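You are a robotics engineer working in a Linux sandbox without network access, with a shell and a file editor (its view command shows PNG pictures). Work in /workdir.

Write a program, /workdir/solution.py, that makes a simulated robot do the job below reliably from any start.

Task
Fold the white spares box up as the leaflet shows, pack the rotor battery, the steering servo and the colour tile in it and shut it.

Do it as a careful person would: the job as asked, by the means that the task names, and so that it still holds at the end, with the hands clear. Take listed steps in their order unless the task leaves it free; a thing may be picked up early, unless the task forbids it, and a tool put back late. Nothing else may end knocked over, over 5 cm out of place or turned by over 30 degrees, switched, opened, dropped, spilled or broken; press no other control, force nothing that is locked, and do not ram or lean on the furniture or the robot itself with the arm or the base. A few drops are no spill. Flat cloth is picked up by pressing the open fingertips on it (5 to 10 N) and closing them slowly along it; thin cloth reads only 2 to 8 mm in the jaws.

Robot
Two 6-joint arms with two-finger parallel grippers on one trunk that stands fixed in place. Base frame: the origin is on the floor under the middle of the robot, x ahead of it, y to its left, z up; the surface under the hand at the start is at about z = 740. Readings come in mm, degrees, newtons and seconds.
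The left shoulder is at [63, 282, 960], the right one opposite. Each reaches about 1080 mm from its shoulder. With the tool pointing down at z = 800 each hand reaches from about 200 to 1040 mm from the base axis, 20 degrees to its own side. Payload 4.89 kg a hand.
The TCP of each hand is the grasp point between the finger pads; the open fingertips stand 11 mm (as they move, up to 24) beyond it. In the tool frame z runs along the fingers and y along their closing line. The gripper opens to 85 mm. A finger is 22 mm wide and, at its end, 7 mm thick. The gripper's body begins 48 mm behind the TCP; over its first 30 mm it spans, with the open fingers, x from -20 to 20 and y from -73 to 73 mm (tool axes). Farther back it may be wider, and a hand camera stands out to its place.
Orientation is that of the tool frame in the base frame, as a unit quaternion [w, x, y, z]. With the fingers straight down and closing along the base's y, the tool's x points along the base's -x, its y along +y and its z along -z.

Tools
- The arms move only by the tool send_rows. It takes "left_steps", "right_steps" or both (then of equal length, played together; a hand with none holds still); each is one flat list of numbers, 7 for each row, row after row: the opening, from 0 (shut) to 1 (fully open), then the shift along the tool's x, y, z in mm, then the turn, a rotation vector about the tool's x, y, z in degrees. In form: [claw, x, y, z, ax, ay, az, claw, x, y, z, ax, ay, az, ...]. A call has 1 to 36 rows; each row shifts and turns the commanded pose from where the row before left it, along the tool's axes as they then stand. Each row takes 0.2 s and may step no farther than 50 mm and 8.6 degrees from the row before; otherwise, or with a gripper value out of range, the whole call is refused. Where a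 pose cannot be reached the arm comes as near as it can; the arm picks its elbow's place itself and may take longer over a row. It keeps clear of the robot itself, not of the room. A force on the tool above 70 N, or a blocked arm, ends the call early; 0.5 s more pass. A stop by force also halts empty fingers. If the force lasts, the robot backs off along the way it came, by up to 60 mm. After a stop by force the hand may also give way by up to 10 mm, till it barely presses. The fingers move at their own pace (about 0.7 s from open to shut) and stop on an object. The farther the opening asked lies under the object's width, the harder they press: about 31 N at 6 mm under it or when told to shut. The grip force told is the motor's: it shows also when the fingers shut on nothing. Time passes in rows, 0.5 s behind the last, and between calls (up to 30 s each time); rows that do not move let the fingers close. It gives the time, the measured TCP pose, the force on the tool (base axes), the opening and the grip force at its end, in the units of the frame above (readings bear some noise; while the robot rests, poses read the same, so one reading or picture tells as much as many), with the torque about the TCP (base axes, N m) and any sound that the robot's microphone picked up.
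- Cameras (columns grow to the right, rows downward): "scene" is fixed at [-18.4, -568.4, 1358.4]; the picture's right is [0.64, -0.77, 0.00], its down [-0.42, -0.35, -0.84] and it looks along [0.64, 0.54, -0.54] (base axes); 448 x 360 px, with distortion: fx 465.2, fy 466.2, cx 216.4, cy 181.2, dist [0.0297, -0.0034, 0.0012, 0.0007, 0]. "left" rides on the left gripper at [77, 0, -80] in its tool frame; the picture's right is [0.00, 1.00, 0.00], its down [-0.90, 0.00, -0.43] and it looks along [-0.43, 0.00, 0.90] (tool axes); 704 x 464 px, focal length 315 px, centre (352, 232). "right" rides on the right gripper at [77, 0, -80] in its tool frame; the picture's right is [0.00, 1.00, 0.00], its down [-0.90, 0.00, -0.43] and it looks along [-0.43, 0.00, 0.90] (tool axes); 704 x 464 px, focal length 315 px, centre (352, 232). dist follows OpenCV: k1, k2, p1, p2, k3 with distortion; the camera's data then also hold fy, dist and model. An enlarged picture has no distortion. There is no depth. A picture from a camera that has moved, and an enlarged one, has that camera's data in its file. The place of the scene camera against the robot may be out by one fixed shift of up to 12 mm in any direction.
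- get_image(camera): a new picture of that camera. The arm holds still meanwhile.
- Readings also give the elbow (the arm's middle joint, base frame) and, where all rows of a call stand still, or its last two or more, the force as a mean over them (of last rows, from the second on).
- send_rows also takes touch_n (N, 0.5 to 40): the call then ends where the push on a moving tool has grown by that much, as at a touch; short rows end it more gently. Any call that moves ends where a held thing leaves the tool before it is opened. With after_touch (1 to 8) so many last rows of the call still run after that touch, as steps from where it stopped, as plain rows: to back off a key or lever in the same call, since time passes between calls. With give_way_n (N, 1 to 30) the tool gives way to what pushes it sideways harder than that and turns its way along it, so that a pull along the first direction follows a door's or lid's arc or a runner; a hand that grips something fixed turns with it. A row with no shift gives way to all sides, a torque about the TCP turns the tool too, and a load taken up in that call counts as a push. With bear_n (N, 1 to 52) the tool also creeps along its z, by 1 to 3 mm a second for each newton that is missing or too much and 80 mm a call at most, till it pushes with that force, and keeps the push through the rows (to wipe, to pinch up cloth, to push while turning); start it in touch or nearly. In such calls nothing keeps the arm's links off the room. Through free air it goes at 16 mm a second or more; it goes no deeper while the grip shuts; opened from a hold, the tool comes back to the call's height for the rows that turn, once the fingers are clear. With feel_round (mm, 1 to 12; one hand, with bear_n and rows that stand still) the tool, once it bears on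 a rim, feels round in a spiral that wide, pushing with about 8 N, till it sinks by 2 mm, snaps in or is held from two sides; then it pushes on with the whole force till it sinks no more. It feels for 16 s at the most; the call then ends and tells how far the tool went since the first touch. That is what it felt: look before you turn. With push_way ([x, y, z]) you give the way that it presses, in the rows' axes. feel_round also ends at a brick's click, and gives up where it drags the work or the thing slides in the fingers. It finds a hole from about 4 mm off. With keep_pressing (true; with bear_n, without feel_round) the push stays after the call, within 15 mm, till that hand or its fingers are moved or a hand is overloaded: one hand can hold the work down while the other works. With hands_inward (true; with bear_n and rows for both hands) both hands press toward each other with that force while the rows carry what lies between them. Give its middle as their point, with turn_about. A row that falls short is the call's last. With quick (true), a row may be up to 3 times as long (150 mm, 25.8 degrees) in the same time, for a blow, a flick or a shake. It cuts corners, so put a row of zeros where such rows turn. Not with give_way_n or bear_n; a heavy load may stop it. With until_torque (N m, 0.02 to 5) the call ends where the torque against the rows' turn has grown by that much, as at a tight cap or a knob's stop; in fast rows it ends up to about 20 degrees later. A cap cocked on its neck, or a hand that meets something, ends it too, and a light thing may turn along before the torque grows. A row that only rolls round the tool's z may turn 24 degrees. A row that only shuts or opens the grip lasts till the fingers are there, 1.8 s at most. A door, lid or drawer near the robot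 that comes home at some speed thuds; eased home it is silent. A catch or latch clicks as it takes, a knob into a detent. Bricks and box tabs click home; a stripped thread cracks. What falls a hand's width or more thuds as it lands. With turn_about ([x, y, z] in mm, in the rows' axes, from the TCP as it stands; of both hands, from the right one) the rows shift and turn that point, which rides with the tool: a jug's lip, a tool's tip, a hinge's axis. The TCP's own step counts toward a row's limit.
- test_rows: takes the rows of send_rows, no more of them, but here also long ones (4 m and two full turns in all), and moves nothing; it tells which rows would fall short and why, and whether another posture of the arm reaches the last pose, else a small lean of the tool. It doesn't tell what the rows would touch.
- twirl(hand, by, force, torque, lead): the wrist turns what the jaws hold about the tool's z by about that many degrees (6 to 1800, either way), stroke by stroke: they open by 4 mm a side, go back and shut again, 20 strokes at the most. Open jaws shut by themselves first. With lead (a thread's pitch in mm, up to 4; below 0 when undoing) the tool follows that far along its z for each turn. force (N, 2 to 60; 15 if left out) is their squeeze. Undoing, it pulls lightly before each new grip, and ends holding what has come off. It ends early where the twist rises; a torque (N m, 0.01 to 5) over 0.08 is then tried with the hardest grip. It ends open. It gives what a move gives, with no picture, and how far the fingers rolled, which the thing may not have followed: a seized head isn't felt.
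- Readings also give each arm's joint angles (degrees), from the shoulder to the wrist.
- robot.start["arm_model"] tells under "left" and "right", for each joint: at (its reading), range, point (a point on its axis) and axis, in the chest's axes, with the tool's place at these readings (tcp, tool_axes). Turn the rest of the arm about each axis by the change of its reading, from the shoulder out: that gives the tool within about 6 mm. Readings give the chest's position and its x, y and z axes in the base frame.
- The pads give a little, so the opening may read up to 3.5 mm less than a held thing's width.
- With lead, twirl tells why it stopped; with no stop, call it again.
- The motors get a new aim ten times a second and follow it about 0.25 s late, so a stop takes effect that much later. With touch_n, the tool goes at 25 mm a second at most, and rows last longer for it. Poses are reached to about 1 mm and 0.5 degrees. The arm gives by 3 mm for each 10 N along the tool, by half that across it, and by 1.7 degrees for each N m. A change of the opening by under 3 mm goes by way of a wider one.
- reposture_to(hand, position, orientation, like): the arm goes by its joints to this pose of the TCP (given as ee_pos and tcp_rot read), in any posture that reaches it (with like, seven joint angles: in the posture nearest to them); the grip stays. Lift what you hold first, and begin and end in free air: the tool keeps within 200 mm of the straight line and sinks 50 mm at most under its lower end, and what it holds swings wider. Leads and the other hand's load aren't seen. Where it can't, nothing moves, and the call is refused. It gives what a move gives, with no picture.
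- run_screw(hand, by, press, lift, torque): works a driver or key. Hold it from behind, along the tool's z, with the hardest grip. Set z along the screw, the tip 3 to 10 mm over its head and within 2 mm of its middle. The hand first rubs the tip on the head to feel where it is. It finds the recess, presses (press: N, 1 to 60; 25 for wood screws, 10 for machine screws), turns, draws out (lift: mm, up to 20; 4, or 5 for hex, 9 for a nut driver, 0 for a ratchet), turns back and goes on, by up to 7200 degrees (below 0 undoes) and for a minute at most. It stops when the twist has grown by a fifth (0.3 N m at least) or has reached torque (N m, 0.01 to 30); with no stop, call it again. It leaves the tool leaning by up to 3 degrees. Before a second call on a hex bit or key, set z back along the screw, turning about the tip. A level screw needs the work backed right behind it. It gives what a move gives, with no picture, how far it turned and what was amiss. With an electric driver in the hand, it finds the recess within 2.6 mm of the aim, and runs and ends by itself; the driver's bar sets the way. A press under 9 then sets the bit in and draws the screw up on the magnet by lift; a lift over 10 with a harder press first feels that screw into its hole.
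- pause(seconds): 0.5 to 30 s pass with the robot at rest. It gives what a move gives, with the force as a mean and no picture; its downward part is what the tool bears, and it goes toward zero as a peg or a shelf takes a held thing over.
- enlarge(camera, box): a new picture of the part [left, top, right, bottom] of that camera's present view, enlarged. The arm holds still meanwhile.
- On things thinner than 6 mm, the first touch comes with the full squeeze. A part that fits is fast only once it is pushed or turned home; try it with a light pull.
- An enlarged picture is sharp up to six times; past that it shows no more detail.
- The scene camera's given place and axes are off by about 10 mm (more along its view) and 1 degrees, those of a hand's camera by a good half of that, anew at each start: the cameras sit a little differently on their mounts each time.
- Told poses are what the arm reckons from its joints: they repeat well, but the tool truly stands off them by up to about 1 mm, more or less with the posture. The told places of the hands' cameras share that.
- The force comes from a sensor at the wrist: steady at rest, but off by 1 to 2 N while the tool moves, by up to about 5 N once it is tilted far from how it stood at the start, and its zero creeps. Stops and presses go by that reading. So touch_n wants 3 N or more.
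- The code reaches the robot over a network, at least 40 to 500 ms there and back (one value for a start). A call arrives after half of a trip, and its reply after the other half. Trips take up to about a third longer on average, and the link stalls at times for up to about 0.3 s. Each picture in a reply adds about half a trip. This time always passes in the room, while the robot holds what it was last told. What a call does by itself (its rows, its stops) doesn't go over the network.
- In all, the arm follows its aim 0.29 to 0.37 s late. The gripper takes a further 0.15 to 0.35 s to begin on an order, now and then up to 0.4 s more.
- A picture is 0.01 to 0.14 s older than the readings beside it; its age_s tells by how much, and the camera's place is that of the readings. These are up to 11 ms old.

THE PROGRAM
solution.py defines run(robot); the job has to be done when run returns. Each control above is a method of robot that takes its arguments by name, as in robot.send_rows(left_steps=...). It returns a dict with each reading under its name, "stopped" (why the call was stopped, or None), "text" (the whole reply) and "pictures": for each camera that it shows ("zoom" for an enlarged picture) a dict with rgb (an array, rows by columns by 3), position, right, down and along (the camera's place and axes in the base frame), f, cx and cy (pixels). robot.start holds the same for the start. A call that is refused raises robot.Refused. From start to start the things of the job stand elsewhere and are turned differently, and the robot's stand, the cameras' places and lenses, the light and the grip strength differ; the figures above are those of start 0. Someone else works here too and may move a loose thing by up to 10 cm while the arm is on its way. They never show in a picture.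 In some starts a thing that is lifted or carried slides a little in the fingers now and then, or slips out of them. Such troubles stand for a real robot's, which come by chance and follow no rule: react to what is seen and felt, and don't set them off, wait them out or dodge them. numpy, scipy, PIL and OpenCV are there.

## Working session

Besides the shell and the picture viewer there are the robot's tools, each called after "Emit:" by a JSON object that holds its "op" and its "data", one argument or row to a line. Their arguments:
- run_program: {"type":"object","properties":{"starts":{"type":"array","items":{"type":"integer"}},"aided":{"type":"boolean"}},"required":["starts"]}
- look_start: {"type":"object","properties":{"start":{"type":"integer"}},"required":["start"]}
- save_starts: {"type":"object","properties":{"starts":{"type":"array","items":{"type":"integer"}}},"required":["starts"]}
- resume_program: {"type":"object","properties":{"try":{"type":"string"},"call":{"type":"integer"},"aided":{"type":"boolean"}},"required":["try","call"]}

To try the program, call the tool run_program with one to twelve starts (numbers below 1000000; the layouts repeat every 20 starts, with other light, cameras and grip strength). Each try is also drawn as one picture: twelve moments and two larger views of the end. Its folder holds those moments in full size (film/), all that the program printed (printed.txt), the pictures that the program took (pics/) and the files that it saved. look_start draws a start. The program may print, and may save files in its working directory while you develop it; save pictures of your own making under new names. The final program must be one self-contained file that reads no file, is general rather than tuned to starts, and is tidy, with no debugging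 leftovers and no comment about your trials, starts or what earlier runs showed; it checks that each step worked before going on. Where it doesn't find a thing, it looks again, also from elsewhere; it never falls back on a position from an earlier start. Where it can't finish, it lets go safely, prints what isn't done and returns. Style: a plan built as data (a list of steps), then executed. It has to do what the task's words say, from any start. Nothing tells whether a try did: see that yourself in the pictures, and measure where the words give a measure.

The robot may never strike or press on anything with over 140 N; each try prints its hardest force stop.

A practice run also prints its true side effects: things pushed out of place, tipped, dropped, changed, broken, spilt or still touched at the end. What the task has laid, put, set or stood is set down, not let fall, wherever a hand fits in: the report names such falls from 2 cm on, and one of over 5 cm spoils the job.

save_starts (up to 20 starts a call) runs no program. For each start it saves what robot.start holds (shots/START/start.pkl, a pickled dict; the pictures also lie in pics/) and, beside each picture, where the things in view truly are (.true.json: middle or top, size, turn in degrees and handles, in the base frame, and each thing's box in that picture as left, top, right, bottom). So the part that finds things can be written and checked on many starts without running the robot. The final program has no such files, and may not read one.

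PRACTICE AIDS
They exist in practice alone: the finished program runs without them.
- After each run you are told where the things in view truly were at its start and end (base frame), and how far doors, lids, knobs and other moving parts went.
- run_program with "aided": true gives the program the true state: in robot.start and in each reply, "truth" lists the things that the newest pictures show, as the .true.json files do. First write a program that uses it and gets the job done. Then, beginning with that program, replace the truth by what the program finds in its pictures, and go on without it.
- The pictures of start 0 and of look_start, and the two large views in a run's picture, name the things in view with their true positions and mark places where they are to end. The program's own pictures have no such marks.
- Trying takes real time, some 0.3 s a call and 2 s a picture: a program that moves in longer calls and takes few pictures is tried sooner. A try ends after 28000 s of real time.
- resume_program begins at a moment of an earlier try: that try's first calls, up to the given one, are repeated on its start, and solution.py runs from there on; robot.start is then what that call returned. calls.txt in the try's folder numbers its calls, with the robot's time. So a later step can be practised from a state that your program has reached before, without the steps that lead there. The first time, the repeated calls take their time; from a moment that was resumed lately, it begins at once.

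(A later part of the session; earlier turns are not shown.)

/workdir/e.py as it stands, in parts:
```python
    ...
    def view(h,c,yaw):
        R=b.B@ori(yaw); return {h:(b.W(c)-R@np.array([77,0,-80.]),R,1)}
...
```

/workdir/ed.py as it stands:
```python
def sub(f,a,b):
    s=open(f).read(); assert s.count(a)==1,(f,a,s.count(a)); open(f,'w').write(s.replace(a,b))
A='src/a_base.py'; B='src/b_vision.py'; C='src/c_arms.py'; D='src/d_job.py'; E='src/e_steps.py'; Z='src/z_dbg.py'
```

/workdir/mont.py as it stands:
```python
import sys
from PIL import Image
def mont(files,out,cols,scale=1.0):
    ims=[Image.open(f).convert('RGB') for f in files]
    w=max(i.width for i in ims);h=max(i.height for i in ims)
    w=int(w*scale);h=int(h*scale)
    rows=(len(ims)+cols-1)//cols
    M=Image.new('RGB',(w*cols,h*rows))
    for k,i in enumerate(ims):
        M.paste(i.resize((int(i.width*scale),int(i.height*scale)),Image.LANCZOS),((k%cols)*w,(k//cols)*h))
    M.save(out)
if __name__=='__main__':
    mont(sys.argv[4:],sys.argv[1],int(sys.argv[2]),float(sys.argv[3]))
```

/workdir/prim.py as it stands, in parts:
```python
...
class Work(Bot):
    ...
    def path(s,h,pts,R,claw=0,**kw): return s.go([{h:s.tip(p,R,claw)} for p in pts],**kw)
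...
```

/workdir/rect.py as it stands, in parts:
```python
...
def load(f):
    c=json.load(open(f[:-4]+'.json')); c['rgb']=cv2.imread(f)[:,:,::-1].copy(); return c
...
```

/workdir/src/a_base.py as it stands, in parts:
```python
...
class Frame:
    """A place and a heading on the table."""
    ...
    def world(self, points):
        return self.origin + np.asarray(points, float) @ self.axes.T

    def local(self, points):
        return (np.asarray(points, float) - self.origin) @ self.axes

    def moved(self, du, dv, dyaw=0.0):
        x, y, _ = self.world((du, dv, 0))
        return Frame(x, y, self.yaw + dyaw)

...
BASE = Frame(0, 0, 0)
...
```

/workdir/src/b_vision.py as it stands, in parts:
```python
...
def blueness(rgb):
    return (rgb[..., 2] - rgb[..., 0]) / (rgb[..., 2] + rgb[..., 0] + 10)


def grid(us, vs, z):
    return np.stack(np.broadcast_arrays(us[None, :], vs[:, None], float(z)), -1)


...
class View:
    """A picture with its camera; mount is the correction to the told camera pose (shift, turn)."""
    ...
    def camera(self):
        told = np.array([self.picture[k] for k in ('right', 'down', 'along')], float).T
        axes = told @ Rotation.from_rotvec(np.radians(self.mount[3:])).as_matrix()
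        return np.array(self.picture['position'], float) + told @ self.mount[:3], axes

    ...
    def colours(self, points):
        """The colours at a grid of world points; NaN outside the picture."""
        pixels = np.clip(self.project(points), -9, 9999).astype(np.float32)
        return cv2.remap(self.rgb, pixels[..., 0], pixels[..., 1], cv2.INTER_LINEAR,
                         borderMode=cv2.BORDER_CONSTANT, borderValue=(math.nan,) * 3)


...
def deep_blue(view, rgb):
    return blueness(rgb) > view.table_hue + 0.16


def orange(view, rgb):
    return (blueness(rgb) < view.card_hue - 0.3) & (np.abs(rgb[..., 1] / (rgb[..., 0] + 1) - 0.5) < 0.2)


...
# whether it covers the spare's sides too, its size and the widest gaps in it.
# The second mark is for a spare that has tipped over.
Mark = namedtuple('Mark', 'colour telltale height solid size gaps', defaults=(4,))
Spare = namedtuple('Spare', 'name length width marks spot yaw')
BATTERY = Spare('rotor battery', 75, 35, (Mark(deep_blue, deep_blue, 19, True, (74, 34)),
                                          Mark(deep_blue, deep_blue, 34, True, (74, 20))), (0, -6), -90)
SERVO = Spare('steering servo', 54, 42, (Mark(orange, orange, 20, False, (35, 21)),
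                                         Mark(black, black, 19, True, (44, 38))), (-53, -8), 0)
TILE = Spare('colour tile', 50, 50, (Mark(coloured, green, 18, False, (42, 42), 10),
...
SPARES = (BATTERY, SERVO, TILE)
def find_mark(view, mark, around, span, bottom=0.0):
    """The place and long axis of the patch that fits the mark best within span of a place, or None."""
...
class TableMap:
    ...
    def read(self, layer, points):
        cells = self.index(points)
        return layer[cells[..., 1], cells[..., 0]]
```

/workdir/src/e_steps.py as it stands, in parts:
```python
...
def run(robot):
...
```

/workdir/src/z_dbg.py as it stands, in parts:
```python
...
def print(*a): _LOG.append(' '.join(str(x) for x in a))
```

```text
END at step 18 {'RS': 90, 'LS': 90, 'RF': 90, 'LF': 90, 'RB': 90, 'LB': 90, 'FW': 89, 'WT': 90, 'IW': 89, 'BW': 90, 'LID': 93, 'FL': 99, 'RW': 88, 'LW': 88}

start 33: the program ran to its end; ended at 638 s after 310 calls; force stops 0; side effects: none; picture: runs/039_start33/film.png
truly, at the start (base frame, mm): white spares box middle [515.0, 92.0, 741.0], turned 164.0 degrees; rotor battery middle [470.0, 409.0, 750.0], turned -123.0 degrees; white spares box inside top [515.0, 91.0, 743.0], turned 164.0 degrees; steering servo middle [648.0, 441.0, 750.0], turned -148.0 degrees; colour tile middle [517.0, -277.0, 749.0], turned -175.0 degrees; white spares box left lid wing middle [570.0, -118.0, 741.0], turned to 0.0 degrees (shut 90.0, open 0.0); white spares box left back ear middle [605.0, -31.0, 741.0], turned to 0.0 degrees (shut 90.0, open 0.0); white spares box lid middle [465.0, -86.0, 741.0], turned to -0.0 degrees (shut 90.0, open 0.0); white spares box back wall middle [489.0, 1.0, 741.0], turned to -0.0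 degrees (shut 90.0, open 0.0); white spares box lid flap middle [442.0, -168.0, 741.0], turned to 0.0 degrees (shut 90.0, open 0.0); leaflet middle [792.0, 14.0, 873.0], turned -99.0 degrees; white spares box left side middle [631.0, 60.0, 741.0], turned to 0.0 degrees (shut 90.0, open 0.0); white spares box inner wall middle [555.0, 235.0, 741.0], turned to 0.0 degrees (shut 90.0, open 0.0); white spares box right lid wing middle [358.0, -59.0, 741.0], turned to 0.0 degrees (shut 90.0, open 0.0); white spares box right back ear middle [374.0, 34.0, 741.0], turned to 0.0 degrees (shut 90.0, open 0.0); white spares box wall top middle [548.0, 210.0, 741.0], turned to -0.0 degrees (shut 90.0, open 0.0)
truly, at the end (base frame, mm): white spares box middle [519.0, 96.0, 741.0], turned 172.0 degrees; white spares box wall top middle [529.0, 164.0, 788.0], turned to 91.1 degrees (shut 90.0, open 0.0); white spares box front wall middle [529.0, 167.0, 765.0], turned to 89.4 degrees (shut 90.0, open 0.0); white spares box lid flap middle [527.0, 153.0, 763.0], turned to 98.9 degrees (shut 90.0, open 0.0); white spares box lid middle [519.0, 92.0, 785.0], turned to 92.6 degrees (shut 90.0, open 0.0); white spares box back wall middle [509.0, 25.0, 765.0], turned to 90.5 degrees (shut 90.0, open 0.0); white spares box right side middle [424.0, 110.0, 765.0], turned to 90.0 degrees (shut 90.0, open 0.0); white spares box right lid wing middle [427.0, 107.0, 767.0], turned to 87.8 degrees (shut 90.0, open 0.0); white spares box left lid wing middle [611.0, 80.0, 767.0], turned to 87.8 degrees (shut 90.0, open 0.0); white spares box left side middle [615.0, 83.0, 765.0], turned to 90.1 degrees (shut 90.0, open 0.0)
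truly, parts that move: white spares box left lid wing turns from 90 (shut) to 0 (open) degrees: 0 at the start, 0 to 93.5 on the way, 87.8 at the end; white spares box left back ear turns from 90 (shut) to 0 (open) degrees: 0 at the start, -72.3 to 153 on the way, 90 at the end; white spares box lid turns from 90 (shut) to 0 (open) degrees: -0 at the start, -0.2 to 92.6 on the way, 92.6 at the end; white spares box back wall turns from 90 (shut) to 0 (open) degrees: -0 at the start, -0.2 to 90.5 on the way, 90.5 at the end; white spares box lid flap turns from 90 (shut) to 0 (open) degrees: 0 at the start, 0 to 168.6 on the way, 98.9 at the end; white spares box left side turns from 90 (shut) to 0 (open) degrees: 0 at the start, 0 to 158.9 on the way, 90.1 at the end; white spares box inner wall turns from 90 (shut) to 0 (open) degrees: 0 at the start, 0 to 109.9 on the way, 88 at the end; white spares box right lid wing turns from 90 (shut) to 0 (open) degrees: 0 at the start, 0 to 92.6 on the way, 87.8 at the end
END at step 18 {'RS': 90, 'LS': 90, 'RF': 90, 'LF': 90, 'RB': 90, 'LB': 90, 'FW': 89, 'WT': 91, 'IW': 88, 'BW': 90, 'LID': 93, 'FL': 99, 'RW': 88, 'LW': 88}

start 34: the program ran to its end; ended at 608 s after 294 calls; force stops 0; side effects: none; picture: runs/039_start34/film.png
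truly, at the start (base frame, mm): white spares box middle [436.0, -12.0, 741.0], turned 177.0 degrees; rotor battery middle [609.0, 273.0, 750.0], turned 70.0 degrees; white spares box inside top [436.0, -14.0, 743.0], turned 177.0 degrees; steering servo middle [478.0, 249.0, 750.0], turned 11.0 degrees; colour tile middle [642.0, -342.0, 749.0], turned 23.0 degrees; white spares box left back ear middle [552.0, -113.0, 741.0], turned to 0.0 degrees (shut 90.0, open 0.0); white spares box left lid wing middle [537.0, -206.0, 741.0], turned to 0.0 degrees (shut 90.0, open 0.0); white spares box back wall middle [432.0, -108.0, 741.0], turned to -0.0 degrees (shut 90.0, open 0.0); white spares box lid middle [427.0, -198.0, 741.0], turned to -0.0 degrees (shut 90.0, open 0.0); white spares box left side middle [556.0, -19.0, 741.0], turned to 0.0 degrees (shut 90.0, open 0.0); white spares box lid flap middle [423.0, -283.0, 741.0], turned to 0.0 degrees (shut 90.0, open 0.0); white spares box left front ear middle [561.0, 79.0, 741.0], turned to -0.0 degrees (shut 90.0, open 0.0); white spares box right lid wing middle [317.0, -195.0, 741.0], turned to 0.0 degrees (shut 90.0, open 0.0); white spares box right back ear middle [312.0, -101.0, 741.0], turned to 0.0 degrees (shut 90.0, open 0.0); white spares box front wall middle [441.0, 83.0, 741.0], turned to -0.0 degrees (shut 90.0, open 0.0); leaflet middle [822.0, 48.0, 873.0], turned -102.0 degrees
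truly, at the end (base frame, mm): white spares box middle [446.0, -13.0, 741.0], turned 178.0 degrees; white spares box wall top middle [448.0, 56.0, 789.0], turned to 87.1 degrees (shut 90.0, open 0.0); white spares box front wall middle [448.0, 59.0, 765.0], turned to 89.4 degrees (shut 90.0, open 0.0); white spares box lid flap middle [448.0, 45.0, 763.0], turned to 99.3 degrees (shut 90.0, open 0.0); white spares box lid middle [446.0, -17.0, 785.0], turned to 92.5 degrees (shut 90.0, open 0.0); white spares box back wall middle [443.0, -84.0, 765.0], turned to 90.5 degrees (shut 90.0, open 0.0); white spares box right side middle [349.0, -9.0, 765.0], turned to 90.1 degrees (shut 90.0, open 0.0); white spares box right lid wing middle [353.0, -12.0, 767.0], turned to 87.8 degrees (shut 90.0, open 0.0); white spares box left lid wing middle [538.0, -18.0, 767.0], turned to 87.8 degrees (shut 90.0, open 0.0); white spares box left side middle [542.0, -16.0, 765.0], turned to 90.0 degrees (shut 90.0, open 0.0)
truly, parts that move: white spares box left back ear turns from 90 (shut) to 0 (open) degrees: 0 at the start, -74.4 to 154.4 on the way, 90 at the end; white spares box left lid wing turns from 90 (shut) to 0 (open) degrees: 0 at the start, 0 to 94.7 on the way, 87.8 at the end; white spares box back wall turns from 90 (shut) to 0 (open) degrees: -0 at the start, -0.2 to 90.5 on the way, 90.5 at the end; white spares box lid turns from 90 (shut) to 0 (open) degrees: -0 at the start, -0.2 to 92.5 on the way, 92.5 at the end; white spares box left side turns from 90 (shut) to 0 (open) degrees: 0 at the start, 0 to 159.6 on the way, 90 at the end; white spares box lid flap turns from 90 (shut) to 0 (open) degrees: 0 at the start, 0 to 169.1 on the way, 99.3 at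 the end; white spares box left front ear turns from 90 (shut) to 0 (open) degrees: -0 at the start, -74.4 to 140.8 on the way, 89.6 at the end; white spares box right lid wing turns from 90 (shut) to 0 (open) degrees: 0 at the start, 0 to 97.2 on the way, 87.8 at the end
END at step 18 {'RS': 90, 'LS': 90, 'RF': 90, 'LF': 90, 'RB': 90, 'LB': 90, 'FW': 89, 'WT': 87, 'IW': 92, 'BW': 90, 'LID': 92, 'FL': 99, 'RW': 88, 'LW': 88}

start 35: the program ran to its end; ended at 701 s after 309 calls; force stops 0; side effects: none; picture: runs/039_start35/film.png
truly, at the start (base frame, mm): white spares box middle [415.0, 31.0, 741.0], turned 174.0 degrees; rotor battery middle [379.0, 334.0, 750.0], turned -129.0 degrees; white spares box inside top [415.0, 30.0, 743.0], turned 174.0 degrees; steering servo middle [662.0, 206.0, 750.0], turned -60.0 degrees; colour tile middle [382.0, -350.0, 749.0], turned 79.0 degrees; white spares box left lid wing middle [505.0, -167.0, 741.0], turned to 0.0 degrees (shut 90.0, open 0.0); leaflet middle [741.0, -91.0, 873.0], turned -91.0 degrees; white spares box left back ear middle [525.0, -75.0, 741.0], turned to 0.0 degrees (shut 90.0, open 0.0); white spares box lid middle [396.0, -153.0, 741.0], turned to -0.0 degrees (shut 90.0, open 0.0); white spares box back wall middle [405.0, -63.0, 741.0], turned to -0.0 degrees (shut 90.0, open 0.0); white spares box lid flap middle [387.0, -238.0, 741.0], turned to 0.0 degrees (shut 90.0, open 0.0); white spares box left side middle [535.0, 19.0, 741.0], turned to 0.0 degrees (shut 90.0, open 0.0); white spares box left front ear middle [544.0, 116.0, 741.0], turned to -0.0 degrees (shut 90.0, open 0.0); white spares box right lid wing middle [286.0, -145.0, 741.0], turned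 to 0.0 degrees (shut 90.0, open 0.0); white spares box inner wall middle [430.0, 179.0, 741.0], turned to 0.0 degrees (shut 90.0, open 0.0); white spares box right back ear middle [286.0, -50.0, 741.0], turned to 0.0 degrees (shut 90.0, open 0.0)
truly, at the end (base frame, mm): white spares box middle [458.0, 31.0, 741.0], turned 174.0 degrees; white spares box inside top [457.0, 29.0, 743.0], turned 174.0 degrees; white spares box wall top middle [465.0, 99.0, 789.0], turned to 87.2 degrees (shut 90.0, open 0.0); white spares box front wall middle [465.0, 102.0, 765.0], turned to 89.4 degrees (shut 90.0, open 0.0); white spares box lid flap middle [464.0, 88.0, 763.0], turned to 98.9 degrees (shut 90.0, open 0.0); white spares box lid middle [457.0, 26.0, 785.0], turned to 92.6 degrees (shut 90.0, open 0.0); white spares box back wall middle [450.0, -40.0, 765.0], turned to 90.5 degrees (shut 90.0, open 0.0); white spares box right side middle [362.0, 41.0, 765.0], turned to 90.4 degrees (shut 90.0, open 0.0); white spares box right lid wing middle [365.0, 38.0, 767.0], turned to 87.8 degrees (shut 90.0, open 0.0); white spares box left lid wing middle [550.0, 19.0, 767.0], turned to 87.8 degrees (shut 90.0, open 0.0); white spares box left side middle [553.0, 21.0, 765.0], turned to 90.5 degrees (shut 90.0, open 0.0)
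truly, parts that move: white spares box left lid wing turns from 90 (shut) to 0 (open) degrees: 0 at the start, 0 to 93.4 on the way, 87.8 at the end; white spares box left back ear turns from 90 (shut) to 0 (open) degrees: 0 at the start, -74.1 to 153.6 on the way, 90 at the end; white spares box lid turns from 90 (shut) to 0 (open) degrees: -0 at the start, -0.3 to 92.6 on the way, 92.6 at the end; white spares box back wall turns from 90 (shut) to 0 (open) degrees: -0 at the start, -0.2 to 90.5 on the way, 90.5 at the end; white spares box lid flap turns from 90 (shut) to 0 (open) degrees: 0 at the start, 0 to 168 on the way, 98.9 at the end; white spares box left side turns from 90 (shut) to 0 (open) degrees: 0 at the start, 0 to 159.5 on the way, 90.5 at the end; white spares box left front ear turns from 90 (shut) to 0 (open) degrees: -0 at the start, -74.1 to 140.8 on the way, 89.6 at the end; white spares box right lid wing turns from 90 (shut) to 0 (open) degrees: 0 at the start, 0 to 92.7 on the way, 87.8 at the end
END at step 18 {'RS': 90, 'LS': 90, 'RF': 90, 'LF': 90, 'RB': 90, 'LB': 90, 'FW': 89, 'WT': 87, 'IW': 92, 'BW': 90, 'LID': 93, 'FL': 99, 'RW': 88, 'LW': 88}

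start 37: the program ran to its end; ended at 664 s after 308 calls; force stops 0; side effects: none; picture: runs/039_start37/film.png
truly, at the start (base frame, mm): white spares box middle [461.0, 46.0, 741.0], turned 163.0 degrees; rotor battery middle [488.0, 296.0, 750.0], turned 151.0 degrees; white spares box inside top [460.0, 45.0, 743.0], turned 163.0 degrees; steering servo middle [596.0, 254.0, 750.0], turned -110.0 degrees; colour tile middle [471.0, -335.0, 749.0], turned 121.0 degrees; white spares box left lid wing middle [512.0, -165.0, 741.0], turned to 0.0 degrees (shut 90.0, open 0.0); white spares box left back ear middle [549.0, -79.0, 741.0], turned to 0.0 degrees (shut 90.0, open 0.0); leaflet middle [810.0, 10.0, 873.0], turned -96.0 degrees; white spares box inner wall middle [503.0, 189.0, 741.0], turned to 0.0 degrees (shut 90.0, open 0.0); white spares box wall top middle [495.0, 163.0, 741.0], turned to -0.0 degrees (shut 90.0, open 0.0); white spares box left side middle [576.0, 12.0, 741.0], turned to 0.0 degrees (shut 90.0, open 0.0); white spares box front wall middle [488.0, 138.0, 741.0], turned to -0.0 degrees (shut 90.0, open 0.0); white spares box right front ear middle [373.0, 174.0, 741.0], turned to -0.0 degrees (shut 90.0, open 0.0); white spares box lid middle [408.0, -131.0, 741.0], turned to -0.0 degrees (shut 90.0, open 0.0); white spares box left front ear middle [603.0, 105.0, 741.0], turned to -0.0 degrees (shut 90.0, open 0.0); white spares box back wall middle [434.0, -45.0, 741.0], turned to -0.0 degrees (shut 90.0, open 0.0)
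truly, at the end (base frame, mm): white spares box middle [466.0, 50.0, 741.0], turned 172.0 degrees; white spares box inside top [466.0, 49.0, 743.0], turned 172.0 degrees; white spares box wall top middle [475.0, 118.0, 789.0], turned to 89.6 degrees (shut 90.0, open 0.0); white spares box front wall middle [476.0, 122.0, 765.0], turned to 89.4 degrees (shut 90.0, open 0.0); white spares box right front ear middle [409.0, 127.0, 765.0], turned to 89.6 degrees (shut 90.0, open 0.0); white spares box lid flap middle [474.0, 107.0, 763.0], turned to 99.1 degrees (shut 90.0, open 0.0); white spares box lid middle [465.0, 46.0, 785.0], turned to 92.6 degrees (shut 90.0, open 0.0); white spares box back wall middle [456.0, -20.0, 765.0], turned to 90.5 degrees (shut 90.0, open 0.0); white spares box right side middle [370.0, 64.0, 765.0], turned to 90.1 degrees (shut 90.0, open 0.0); white spares box right lid wing middle [374.0, 61.0, 767.0], turned to 87.8 degrees (shut 90.0, open 0.0); white spares box left lid wing middle [557.0, 35.0, 767.0], turned to 87.8 degrees (shut 90.0, open 0.0); white spares box left side middle [561.0, 37.0, 765.0], turned to 90.2 degrees (shut 90.0, open 0.0)
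truly, parts that move: white spares box left lid wing turns from 90 (shut) to 0 (open) degrees: 0 at the start, 0 to 95.7 on the way, 87.8 at the end; white spares box left back ear turns from 90 (shut) to 0 (open) degrees: 0 at the start, -72.8 to 153.7 on the way, 90 at the end; white spares box inner wall turns from 90 (shut) to 0 (open) degrees: 0 at the start, 0 to 110.7 on the way, 89.5 at the end; white spares box wall top turns from 90 (shut) to 0 (open) degrees: -0 at the start, -0 to 98.7 on the way, 89.6 at the end; white spares box left side turns from 90 (shut) to 0 (open) degrees: 0 at the start, 0 to 159.1 on the way, 90.2 at the end; white spares box front wall turns from 90 (shut) to 0 (open) degrees: -0 at the start, -0 to 91.1 on the way, 89.4 at the end; white spares box right front ear turns from 90 (shut) to 0 (open) degrees: -0 at the start, -76.4 to 139.3 on the way, 89.6 at the end; white spares box lid turns from 90 (shut) to 0 (open) degrees: -0 at the start, -0.4 to 92.6 on the way, 92.6 at the end
END at step 18 {'RS': 90, 'LS': 90, 'RF': 90, 'LF': 90, 'RB': 90, 'LB': 90, 'FW': 89, 'WT': 90, 'IW': 90, 'BW': 90, 'LID': 93, 'FL': 99, 'RW': 88, 'LW': 88}

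start 39: the program ran to its end; ended at 713 s after 309 calls; force stops 0; side effects: none; picture: runs/039_start39/film.png
truly, at the start (base frame, mm): white spares box middle [560.0, 117.0, 741.0], turned -172.0 degrees; rotor battery middle [508.0, 364.0, 750.0], turned 144.0 degrees; white spares box inside top [560.0, 115.0, 743.0], turned -172.0 degrees; steering servo middle [551.0, 480.0, 750.0], turned 82.0 degrees; colour tile middle [483.0, -249.0, 749.0], turned 14.0 degrees; white spares box lid middle [585.0, -67.0, 741.0], turned to -0.0 degrees (shut 90.0, open 0.0); white spares box right lid wing middle [477.0, -84.0, 741.0], turned to 0.0 degrees (shut 90.0, open 0.0); white spares box back wall middle [573.0, 23.0, 741.0], turned to -0.0 degrees (shut 90.0, open 0.0); white spares box lid flap middle [597.0, -151.0, 741.0], turned to 0.0 degrees (shut 90.0, open 0.0); white spares box right back ear middle [454.0, 7.0, 741.0], turned to 0.0 degrees (shut 90.0, open 0.0); white spares box left lid wing middle [694.0, -55.0, 741.0], turned to 0.0 degrees (shut 90.0, open 0.0); white spares box left back ear middle [691.0, 40.0, 741.0], turned to 0.0 degrees (shut 90.0, open 0.0); white spares box inner wall middle [539.0, 264.0, 741.0], turned to 0.0 degrees (shut 90.0, open 0.0); white spares box right side middle [441.0, 101.0, 741.0], turned to 0.0 degrees (shut 90.0, open 0.0); white spares box wall top middle [543.0, 238.0, 741.0], turned to -0.0 degrees (shut 90.0, open 0.0); white spares box left front ear middle [665.0, 230.0, 741.0], turned to -0.0 degrees (shut 90.0, open 0.0)
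truly, at the end (base frame, mm): white spares box inside top [563.0, 107.0, 743.0], turned -175.0 degrees; white spares box wall top middle [557.0, 177.0, 789.0], turned to 87.5 degrees (shut 90.0, open 0.0); white spares box front wall middle [557.0, 180.0, 765.0], turned to 89.4 degrees (shut 90.0, open 0.0); white spares box lid flap middle [558.0, 166.0, 764.0], turned to 98.6 degrees (shut 90.0, open 0.0); white spares box lid middle [564.0, 104.0, 785.0], turned to 92.1 degrees (shut 90.0, open 0.0); white spares box back wall middle [569.0, 37.0, 765.0], turned to 90.5 degrees (shut 90.0, open 0.0); white spares box right lid wing middle [471.0, 98.0, 768.0], turned to 87.8 degrees (shut 90.0, open 0.0); white spares box right side middle [467.0, 100.0, 765.0], turned to 90.0 degrees (shut 90.0, open 0.0); white spares box left lid wing middle [656.0, 114.0, 768.0], turned to 87.8 degrees (shut 90.0, open 0.0); white spares box left side middle [659.0, 117.0, 765.0], turned to 90.0 degrees (shut 90.0, open 0.0)
truly, parts that move: white spares box lid turns from 90 (shut) to 0 (open) degrees: -0 at the start, -0.3 to 92.1 on the way, 92.1 at the end; white spares box right lid wing turns from 90 (shut) to 0 (open) degrees: 0 at the start, 0 to 92.4 on the way, 87.8 at the end; white spares box back wall turns from 90 (shut) to 0 (open) degrees: -0 at the start, -0.2 to 90.5 on the way, 90.5 at the end; white spares box lid flap turns from 90 (shut) to 0 (open) degrees: 0 at the start, 0 to 167.5 on the way, 98.6 at the end; white spares box right back ear turns from 90 (shut) to 0 (open) degrees: 0 at the start, -74.7 to 153.8 on the way, 90 at the end; white spares box left lid wing turns from 90 (shut) to 0 (open) degrees: 0 at the start, 0 to 94.5 on the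 way, 87.8 at the end; white spares box left back ear turns from 90 (shut) to 0 (open) degrees: 0 at the start, -73.3 to 152.8 on the way, 90 at the end; white spares box inner wall turns from 90 (shut) to 0 (open) degrees: 0 at the start, 0 to 110.9 on the way, 91.6 at the end
END at step 18 {'RS': 90, 'LS': 90, 'RF': 90, 'LF': 90, 'RB': 90, 'LB': 90, 'FW': 89, 'WT': 88, 'IW': 92, 'BW': 90, 'LID': 92, 'FL': 99, 'RW': 88, 'LW': 88}
```

```bash
cd /workdir; sed -n "/== 14 /,\$p" runs/039_start26/log.txt | cut -c1-170 | head -70; ls runs/039_start26/pics | tail -50 | tr '\n' ' '
```

```text
== 14 pack the rotor battery (after call 279)
  #280 t=562  |l [-1.7 10.7 21.4] F[-0.5 -0.8  1. ] o51 stopped in row 3 (left hand): the held thing left the tool; the commanded pose is now the 
  #281 t=564 LID=8 |l [ -1.7  10.7 199. ] F[ 0.4 -0.3  0. ] o51 
  #282 t=567  |l [-40.  330.1 269.1] F[ 0.3 -0.4 -0.3] o85 
  #283 t=569  |r [ -39.8 -400.3  269.6] F[ 0.2  0.5 -0.1] o85 
  #284 t=571  |l [-12.7  59.4 238.2] F[ 1.  -0.5 -0.2] o85 
  look 3.0 box512.7,118.6,-2.9 err[ 0.4 -1.6 -0.1] 
  #286 t=574  |l [ 24.1 259.5 228.5] F[ 0.6 -0.5  0.3] o85 
  spare rotor battery [-36.4 261.5] -80 err [ 0.3 -1.7] 0
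  #288 t=577  |l [-37.  260.7  65.5] F[ 0.8 -0.5  0.2] o63 
  spare rotor battery [-38.7 263.5] -80 err [2.8 0.1] 0
  #290 t=580  |l [-36.4 261.1  10.7] F[ 0.6 -0.3  0.5] o63 
  #291 t=583  |l [-36.5 260.9   5.8] F[-0.2 -0.4  3.1] o35 g41 
  #292 t=586  |l [ 0.7 -6.6 67. ] F[ 0.  -0.7 -0.5] o35 g41 
  #293 t=589  |l [ 0.7 -6.4 21.4] F[ 0.7 -0.7 -0.7] o35 g41 
  #294 t=592  |l [ 1.  -6.5  8.8] F[ 0.  -0.3  0.4] o35 g41 stopped in row 11 (left hand): the force on the tool changed by as much as was asked; the 
  #295 t=593  |l [ 1.  -6.6 10.3] F[ 0.1 -0.3  0.4] o46 
  #296 t=596  |l [  0.6  -5.8 200.1] F[ 0.5 -0.2 -0.1] o46 
  #297 t=598  |l [ 63.2  -5.5 229.1] F[ 0.6 -0.3  0.5] o85 
  #299 t=600  |l [-51.7  26.7 289.3] F[ 0.6 -0.4 -0.3] o85 
  #301 t=602  |l [147.3  36.6 289.2] F[ 0.2 -0.5  0.3] o85 
  #303 t=605  |l [-40.4 330.5 270.3] F[ 0.1 -0.3  0.1] o85 
  #304 t=606  |r [ -37.  -274.1  289.2] F[-0.2 -1.  -0.6] o85 
  #306 t=609  |r [ 161.9 -264.6  289.8] F[ 0.1  0.1 -0.9] o85 
  #308 t=613  |r [ -41.4 -399.6  270. ] F[-0.2  0.2 -0.3] o85 
  #309 t=614  |l [-65.5 276.1 289.4] F[ 0.9 -0.2  0.2] o85 
  #311 t=616  |l [134.8 286.5 288.6] F[ 0.6 -0.1  0. ] o85 
  #313 t=618  |l [-40.6 330.2 270.2] F[ 0.7 -0.8 -0.1] o85 
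  #314 t=619  |r [ -25.4 -523.2  290. ] F[-0.2 -0.3 -0.5] o85 
  #316 t=622  |r [ 173.5 -513.8  289.2] F[-0.5  1.   0.3] o85 
pack the rotor battery: the rotor battery was not to be seen
  #318 t=626  |r [ -39.3 -399.2  270.1] F[ 0.2 -0.3 -0.8] o85 
  #319 t=628  |l [-13.   60.1 239.8] F[ 0.7 -0.8 -0.2] o85 
  look 0.5 box512.6,119.1,-2.9 err[ 0.5 -2.  -0.1] 
  #321 t=629  |l [ 63.1  -6.8 230. ] F[ 0.2 -0.4  0.3] o85 
  #323 t=631  |l [-51.9  25.3 289.7] F[ 0.6 -0.4 -0.1] o85 
  #325 t=633  |l [148.1  35.7 289.6] F[ 0.5 -1.1  0.1] o85 
  #327 t=636  |l [-41.5 329.5 270.7] F[ 0.8 -0.6  0.4] o85 
  #328 t=637  |r [ -36.3 -273.5  289.9] F[ 0.3 -0.5  0.1] o85 
  #330 t=639  |r [ 163.6 -264.2  290.3] F[-0.1  0.3 -0.7] o85 
  #332 t=642  |r [ -39.2 -399.6  269.6] F[-0.2  0.8  0. ] o85 
  #333 t=643  |l [-65.8 274.5 289.4] F[ 1.  -0.8  0.1] o85 
  #335 t=645  |l [134.3 284.1 289.4] F[ 0.7 -0.9  0. ] o85 
  #337 t=647  |l [-41.4 329.5 269.8] F[ 1.1 -0.8 -0.2] o85 
  #338 t=649  |r [ -23.3 -523.4  289.4] F[-0.4  1.  -0.7] o85 
  #340 t=652  |r [ 175.1 -514.   290. ] F[-0.4 -0.2 -0.3] o85 
pack the rotor battery: the rotor battery was not to be seen
  #342 t=655  |r [ -39.4 -399.4  270.5] F[-0.9 -0.5 -0.4] o85 
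  #343 t=657  |l [-12.   59.3 239.4] F[ 0.9 -0.6  0.2] o85 
  look 0.3 box512.5,118.8,-2.9 err[ 0.6 -1.8 -0.1] 
  #345 t=659  |l [ 64.4  -6.8 230.3] F[ 1.  -0.4  0.7] o85 
  #347 t=660  |l [-52.2  25.7 288. ] F[ 0.5 -0.3  0.8] o85 
  #349 t=662  |l [147.8  35.9 289.3] F[ 0.6 -0.6  0.3] o85 
  #351 t=665  |l [-41.1 330.4 269.2] F[ 1.  -0.8  0.3] o85 
  #352 t=667  |r [ -36.9 -273.7  290.2] F[-0.9  0.3 -0.6] o85 
  #354 t=669  |r [ 163.2 -263.6  290.7] F[ 0.4  0.5 -0.4] o85 
  #356 t=671  |r [ -40.4 -399.9  268.7] F[-0.4  0.3 -0.5] o85 
  #357 t=672  |l [-66.4 275.1 288.4] F[ 0.8 -0.1  0.2] o85 
  #359 t=674  |l [136.1 285.3 288.8] F[ 0.1 -0.8  0.3] o85 
  #361 t=676  |l [-39.1 330.6 269.5] F[ 0.6 -0.3  0.2] o85 
  #362 t=678  |r [ -24.3 -524.1  288.2] F[-0.   0.3 -0.5] o85 
  #364 t=681  |r [ 174.5 -514.7  289.3] F[-0.4  0.2 -0.5] o85 
pack the rotor battery: the rotor battery was not to be seen
END at step 14 {'RS': 90, 'LS': 90, 'RF': 90, 'LF': 90, 'RB': 87, 'LB': 88, 'FW': 89, 'WT': 86, 'IW': 93, 'BW': 45, 'LID': 8, 'FL': 100, 'RW': 49, 'LW': 49}
353_right.json 353_right.png 356_left.json 356_left.png 358_left.json 358_left.png 361_right.json 361_right.png 363_right.json 363_right.png 366_left.json 366_left.png 368_left.json 368_left.png 370_left.json 370_left.png 373_left.json 373_left.png 376_right.json 376_right.png 378_right.json 378_right.png 381_left.json 381_left.png 383_left.json 383_left.png 386_right.json 386_right.png 388_right.json 388_right.png 391_left.json 391_left.png 393_left.json 393_left.png 395_left.json 395_left.png 397_left.json 397_left.png 401_right.json 401_right.png 403_right.json 403_right.png 406_left.json 406_left.png 408_left.json 408_left.png 411_right.json 411_right.png 413_right.json 413_right.png 
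```

```bash
cd /workdir; cat v/t2.py; sed -n "/== 14 /,/== 15 /p" runs/039_start44/log.txt | cut -c1-170 | head -70
```

```text
import sys,glob,json; sys.path.insert(0,'.')
exec(open('src/a_base.py').read()+open('src/b_vision.py').read())
from rect import load
np.set_printoptions(precision=2,suppress=True,linewidth=170)
def truth(s):
    for t in json.load(open(f'shots/{s%20}/pics/000_scene.true.json'))['things']:
        if t['name']=='white spares box': return Frame(*t['centre'][:2],wrap(t['yaw']+180))
def show(f): return None if f is None else np.array([f.x,f.y,f.yaw])
if __name__=='__main__':
  for s in (22,29,20,27,30):
    fs=[f for f in sorted(glob.glob(f'runs/036_start{s}/pics/*.png')) if 'scene' not in f and '/000' not in f][:8]
    m={h:np.zeros(6) for h in HANDS}
    views=[View(load(f),m['left' if 'left' in f else 'right']) for f in fs]
    sc=View(load(f'runs/036_start{s}/pics/001_scene.png'))
    score,g=match_box(sc, Frame(550, 0, 0), BLANK, 320, 50, cell=4.0, aside=9.0)
    sc2,g2=match_box(views[0], g, BLANK, 130, 20)
    print(s,show(truth(s)),score,show(g),sc2,show(g2))
    f=fit_box(views,g2,BLANK,list(m.values())); print(show(f),m)
    P,N=edge_points(BLANK)
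    for fr in (truth(s),):
        for v,fn in zip(views,fs):
            e=find_edges(v,fr,P,N,4); r=edge_errors(v,fr,*e); a=np.abs(e[2][np.abs(r)<2])
            print('  ',fn[-14:],len(r),(a[:,0]>.8).sum(),(a[:,1]>.8).sum(),np.median(np.abs(r)).round(2), round(v.table_hue,2),round(v.card_hue,2))
== 14 pack the rotor battery (after call 216)
  #217 t=439  |l [-1.3  9.4 20.4] F[-1.4  0.9  0.8] o50 stopped in row 3 (left hand): the held thing left the tool; the commanded pose is now the 
  #218 t=440 LID=8 |l [ -1.6  10.1 199.9] F[-0.6  0.9 -0.5] o51 
  #219 t=444  |l [-40.8 329.6 270.5] F[-0.5  0.8 -0.7] o85 
  #220 t=446  |r [ -40.6 -400.5  269.8] F[-0.3 -0.3 -0.3] o85 
  #221 t=448  |l [-13.8  59.6 238.3] F[-1.   0.8 -0.3] o85 
  look 2.1 box471.6,-18.0,3.8 err[ 0.4 -0.1  0.2] 
  #223 t=450  |l [ 91.7 357.  229.7] F[-0.9  0.6 -0.6] o85 
  spare rotor battery [ 30.5 360.1] 74 err [0.2 1.6] -0
  #225 t=454  |l [ 30.6 359.9  66.1] F[-0.4  0.7 -0.7] o63 
  spare rotor battery [  3.8 362.8] 77 err [1.6 9.2] 1
pack the rotor battery: the rotor battery has been moved
  #227 t=456  |l [ 29.7 359.8 200.2] F[-0.7  0.6 -1.1] o63 
  #228 t=458  |l [-13.7  59.1 238.8] F[-0.5  0.6 -0.2] o85 
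  look 0.2 box471.4,-17.9,3.7 err[ 0.5 -0.1  0.3] 
  #230 t=461  |l [ 64.9 362.1 229.7] F[-0.9  0.5 -0.7] o85 
  spare rotor battery [-58.4 374.8] 81 err [0.5 1.8] -0
  #232 t=462  |l [  3.  373.5 229.2] F[-0.3  0.4 -1.1] o85 
  spare rotor battery [-58.5 374.9] 81 err [0.4 1.8] 0
  #234 t=466  |l [-59.1 373.8  66.5] F[-0.2  0.5 -0.4] o63 
  spare rotor battery [-59.9 373.3] 81 err [2.2 0.8] 0
  #236 t=469  |l [-58.  374.3  11.7] F[-0.3  0.5 -0.3] o63 
  #237 t=471  |l [-58.2 374.1   6.8] F[-0.   0.9 -1.4] o35 g20 
  #238 t=477  |l [-0.3 -6.7 68. ] F[-0.   1.  -1.8] o35 g20 
  #239 t=480  |l [ 0.4 -6.1 20.8] F[-0.3  0.8 -1.1] o35 g20 
  #240 t=482  |l [ 0.2 -6.4  9.7] F[-0.7  0.5 -0.1] o35 g20 stopped in row 10 (left hand): the force on the tool changed by as much as was asked; the 
  #241 t=484  |l [ 0.2 -6.5 11.2] F[-0.8  0.8 -0.7] o46 
  #242 t=486  |l [ -0.2  -6.3 200.5] F[-0.7  1.  -0.9] o46 
  #243 t=489  |l [ 62.   -7.4 229.7] F[-1.1  0.7 -1.1] o85 
  spare rotor battery [ 1.2 -7.7] -86 err [-0.6 -1.2] -0
== 15 pack the steering servo (after call 244)
```

```bash
cd /workdir; ls runs/039_start26/pics/*.png | sed 's/.*\///' | awk -F_ '$1>300' | head -12; grep -n "^29[5-9]\|^30[0-2]" runs/039_start26/calls.txt | head
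```

```text
306_right.png
323_right.png
330_left.png
332_left.png
334_left.png
343_left.png
346_left.png
348_left.png
351_right.png
353_right.png
356_left.png
358_left.png
295:295 593.3 s send_rows
296:296 595.5 s send_rows
297:297 598.4 s send_rows
298:298 598.5 s get_image
299:299 600.2 s send_rows
300:300 600.4 s get_image
301:301 602.2 s send_rows
302:302 602.3 s get_image
```

```bash
cd /workdir; P=runs/039_start26/pics; python3 mont.py /tmp/m.png 2 1 $P/332_left.png $P/343_left.png $P/346_left.png $P/348_left.png
```

```text
(no output)
```

View /tmp/m.png

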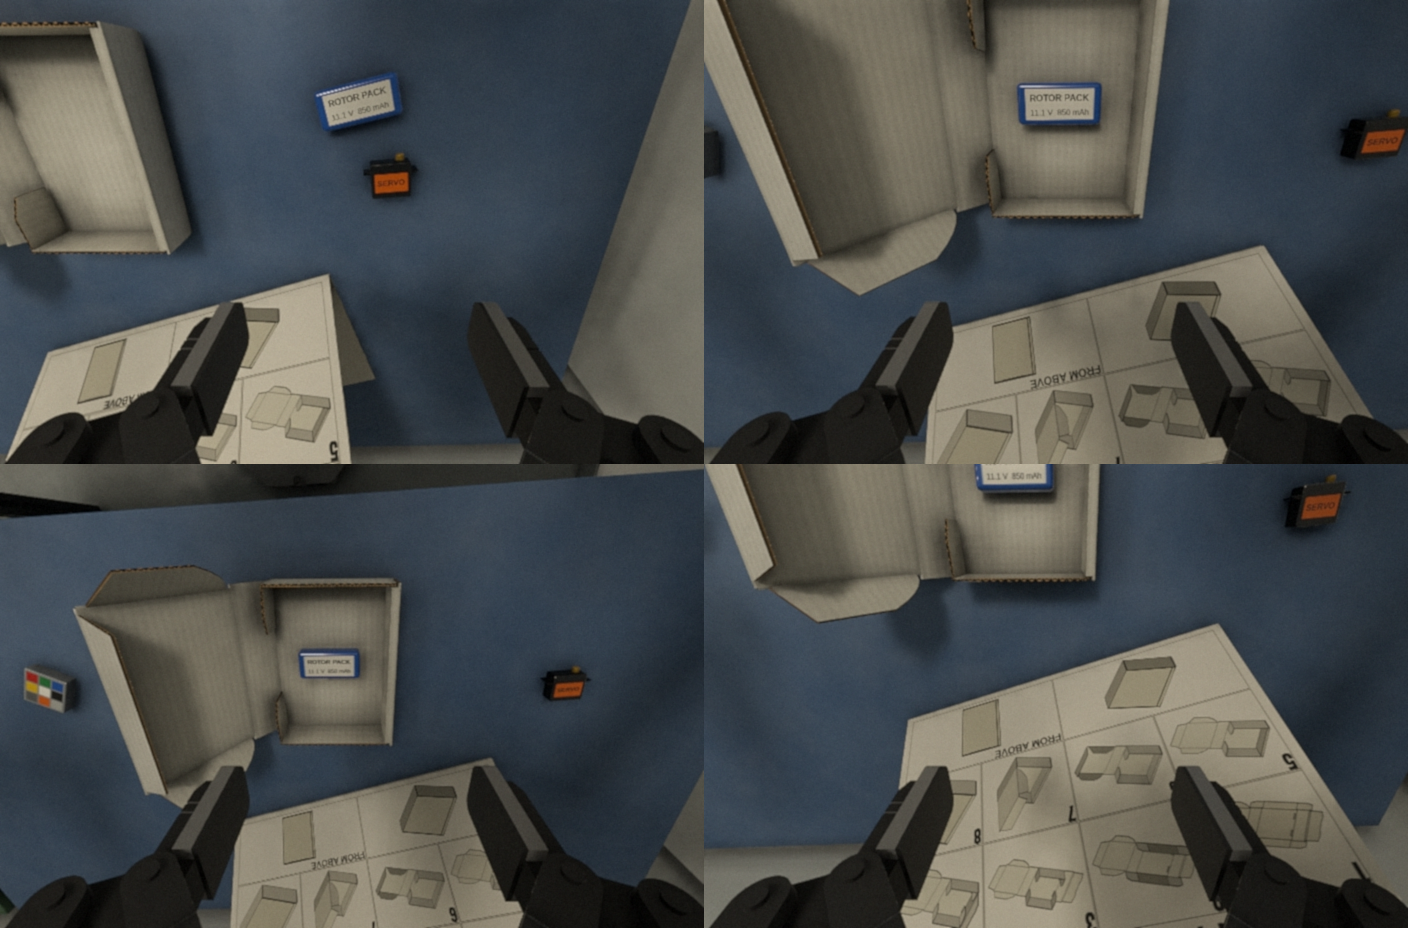

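```bash
cd /workdir; ls runs/039_start26/ runs/039_start26/pics | head -30 | tr '\n' ' '; cat > v/t6.py <<'EOF'
exec(open('v/t2.py').read().split("if __name__")[0])
from PIL import Image
out=[]
for f in ('343','346'):
    v=View(load(f'runs/039_start26/pics/{f}_left.png'))
    xs,ys=np.arange(513-60,513+60.),np.arange(112-60,112+60.)
    rgb=v.colours(BASE.world(grid(xs,ys,19)))
    print(v.table_hue,v.card_hue,v.table_red)
    b=blueness(rgb)
    print(b[60,36:50].round(2),b[60,72:84].round(2)); print(rgb[60,36:50].round(0).T)
    m=deep_blue(v,rgb)
    out.append(np.hstack([np.nan_to_num(rgb)*1.6,np.repeat(m[...,None]*255,3,2),np.repeat(cv2.medianBlur(m.astype(np.uint8),3)[...,None]*255,3,2)]))
Image.fromarray(np.clip(np.vstack(out),0,255).astype(np.uint8)).resize((1080,720),0).save('/tmp/m.png')
EOF
python3 v/t6.py
```

```text
runs/039_start26/: calls.txt film film.png log.txt pics poses.pkl printed.txt solution.py state0.pkl state1.pkl state10.pkl state11.pkl state12.pkl state13.pkl state14.pkl state2.pkl state3.pkl state4.pkl state5.pkl state6.pkl state7.pkl state8.pkl state9.pkl  runs/039_start26/pics: 000_left.json 000_left.png 000_right.json 000_right.png 0.1754386 -0.09859155 48.0
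[-0.08 -0.08 -0.08 -0.08 -0.08 -0.09 -0.08 -0.09 -0.08 -0.02  0.1   0.23  0.17  0.09] [-0.08 -0.09 -0.08 -0.06 -0.    0.14  0.37  0.39  0.24  0.1  -0.03 -0.08]
[[121. 118. 117. 115. 112. 112. 110. 106. 103.  98.  82.  57.  85. 125.]
 [115. 112. 112. 111. 106. 107. 106. 101.  99.  96.  86.  69.  96. 129.]
 [103.  99.  99.  97.  93.  94.  92.  88.  88.  94. 101.  95. 122. 149.]]
0.16981132 -0.09638554 48.0
[-0.09 -0.09 -0.08 -0.04  0.02  0.11  0.19  0.25  0.3   0.24  0.12  0.06  0.02 -0.01] [-0.08 -0.08 -0.06 -0.04  0.    0.03  0.02 -0.02 -0.06 -0.08 -0.09 -0.1 ]
[[ 98.  97.  97.  90.  75.  59.  49.  44.  39.  52.  92. 134. 154. 138.]
 [ 93.  92.  93.  88.  75.  63.  56.  54.  50.  62. 100. 137. 152. 135.]
 [ 80.  80.  83.  83.  79.  74.  74.  77.  76.  87. 120. 151. 159. 136.]]
```

View /tmp/m.png

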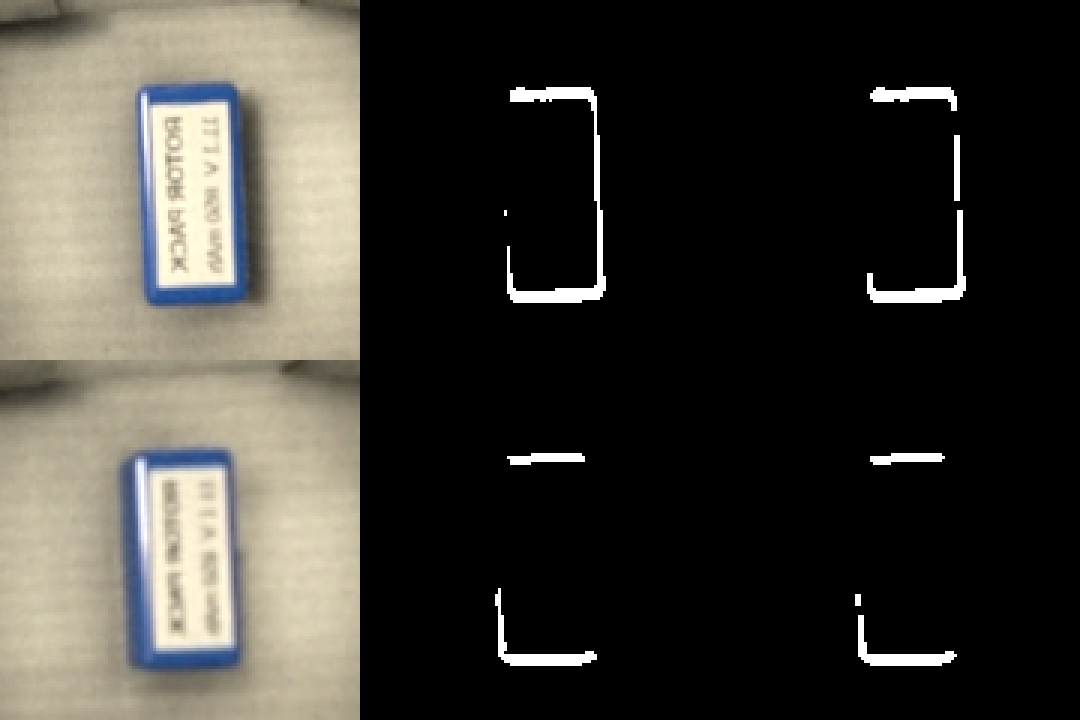

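```bash
cd /workdir; python3 - <<'EOF'
from ed import *
sub(B,'''def orange(view, rgb):''','''def bluer_than_card(view, rgb):
    return blueness(rgb) > view.card_hue + 0.14


def off_table(view, rgb):
    return np.abs(blueness(rgb) - view.table_hue) > 0.11


def orange(view, rgb):''')
sub(B,'''(Mark(deep_blue, deep_blue, 19, True, (74, 34)),
''','''(Mark(deep_blue, deep_blue, 19, True, (74, 34)),
                                          Mark(bluer_than_card, deep_blue, 19, True, (74, 34)),
                                          Mark(off_table, deep_blue, 19, True, (74, 34)),
''')
sub(B,"# The second mark is for a spare that has tipped over.","# The later marks are for other backgrounds and for a spare that has tipped over.")
EOF
cat > v/t7.py <<'EOF'
exec(open('v/t2.py').read().split("if __name__")[0])
import pickle,os,collections,multiprocessing as mp
def one(run):
    if not os.path.exists(run+'/state14.pkl'): return []
    d=pickle.load(open(run+'/state14.pkl','rb')); box=Frame(*d['box']); out=[]
    fs=[f for f in sorted(glob.glob(run+'/pics/*.png')) if 'scene' not in f]
    calls=[int(l.split()[0]) for l in open(run+'/calls.txt') if 'get_image' in l]
    fs=[f for f in fs if '/000_' not in f]; calls=calls[len(calls)-len(fs):]
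    log=open(run+'/log.txt').read()
    import re
    st={int(a):int(b) for a,b in re.findall(r'== (\d+) .*after call (\d+)',log)}
    for f,c in zip(fs,calls):
        if c<=st[14] or c>st.get(17,999)+3: continue
        v=View(load(f),d['mounts']['left' if 'left' in f else 'right'])
        cam=v.camera()[0]
        for k,s in enumerate(SPARES):
            tab=Frame(*d['places'][s.name]); inb=box.moved(*s.spot)
            last=max([x for x in calls if x<=st.get(15+k,999)])
            exp,where=(inb,'box') if c>=last or ('26' in run[-2:] and k==0 and c>296) else (tab,'table')
            over=np.linalg.norm((cam-exp.origin)[:2])<45
            res=[find_mark(v,m,box,450) for m in s.marks]
            dist=[None if r is None else np.linalg.norm(r.origin-exp.origin) for r in res]
            out.append((f,s.name,where,over,dist,[None if r is None else box.local(r.origin)[:2] for r in res]))
    return out
if __name__=='__main__':
    runs=sorted(glob.glob('runs/03[679]_*')+glob.glob('runs/04[0-9]_*')) if len(sys.argv)<2 else sys.argv[1:]
    with mp.Pool(4) as p: R=sum(p.map(one,runs),[])
    T=collections.defaultdict(lambda:np.zeros(7,int))
    for f,n,w,over,dist,pos in R:
        ok=[x is not None and x<12 for x in dist]
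        if over:
            T[n,w][0]+=1; T[n,w][1]+=any(ok); T[n,w][2:2+len(ok)]+=np.array(ok,int)
            if not any(ok): print('MISS',f,n,w,dist)
        for i,x in enumerate(dist):
            if x is not None and x>=12: print('  far',f[5:],n,w,i,round(x),pos[i].round())
    for k,v in T.items(): print(k,v)
EOF
nproc; time python3 v/t7.py 2>&1 | tail -70
```

```text
2
  far 036_start20/pics/305_left.png steering servo table 1 325 [-135.  257.]
  far 036_start20/pics/321_left.png steering servo table 1 325 [-136.  254.]
  far 036_start20/pics/337_left.png steering servo box 1 276 [-137.  255.]
  far 036_start20/pics/355_left.png steering servo box 1 275 [-136.  254.]
  far 037_start56/pics/282_left.png rotor battery table 0 13 [ 81. 315.]
  far 039_start26/pics/348_left.png rotor battery box 3 17 [16.  0.]
  far 039_start26/pics/388_right.png steering servo table 1 715 [ 441. -294.]
  far 039_start26/pics/413_right.png steering servo box 1 573 [ 441. -297.]
  far 039_start44/pics/266_left.png rotor battery table 0 26 [  5. 365.]
MISS runs/039_start44/pics/266_left.png steering servo table [None, None]
  far 039_start44/pics/270_left.png rotor battery table 0 89 [-57. 373.]
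  far 039_start44/pics/270_left.png rotor battery table 2 89 [-56. 373.]
  far 039_start44/pics/272_left.png rotor battery table 0 90 [-57. 377.]
  far 039_start44/pics/272_left.png rotor battery table 2 89 [-56. 377.]
  far 039_start44/pics/274_left.png rotor battery table 0 90 [-57. 377.]
  far 039_start44/pics/274_left.png rotor battery table 2 90 [-57. 377.]
  far 039_start44/pics/276_left.png rotor battery table 0 91 [-59. 375.]
  far 039_start44/pics/276_left.png rotor battery table 2 91 [-58. 375.]
('rotor battery', 'table') [18 18 18  0 18  0  0]
('rotor battery', 'box') [36 36 30 35  0  3  0]
('steering servo', 'table') [21 20 20 20  0  0  0]
('steering servo', 'box') [31 31 31  0  0  0  0]
('colour tile', 'table') [17 17 17 17  0  0  0]
('colour tile', 'box') [17 17 17  0  0  0  0]
real	1m10.241s
user	1m59.305s
sys	0m15.578s
```

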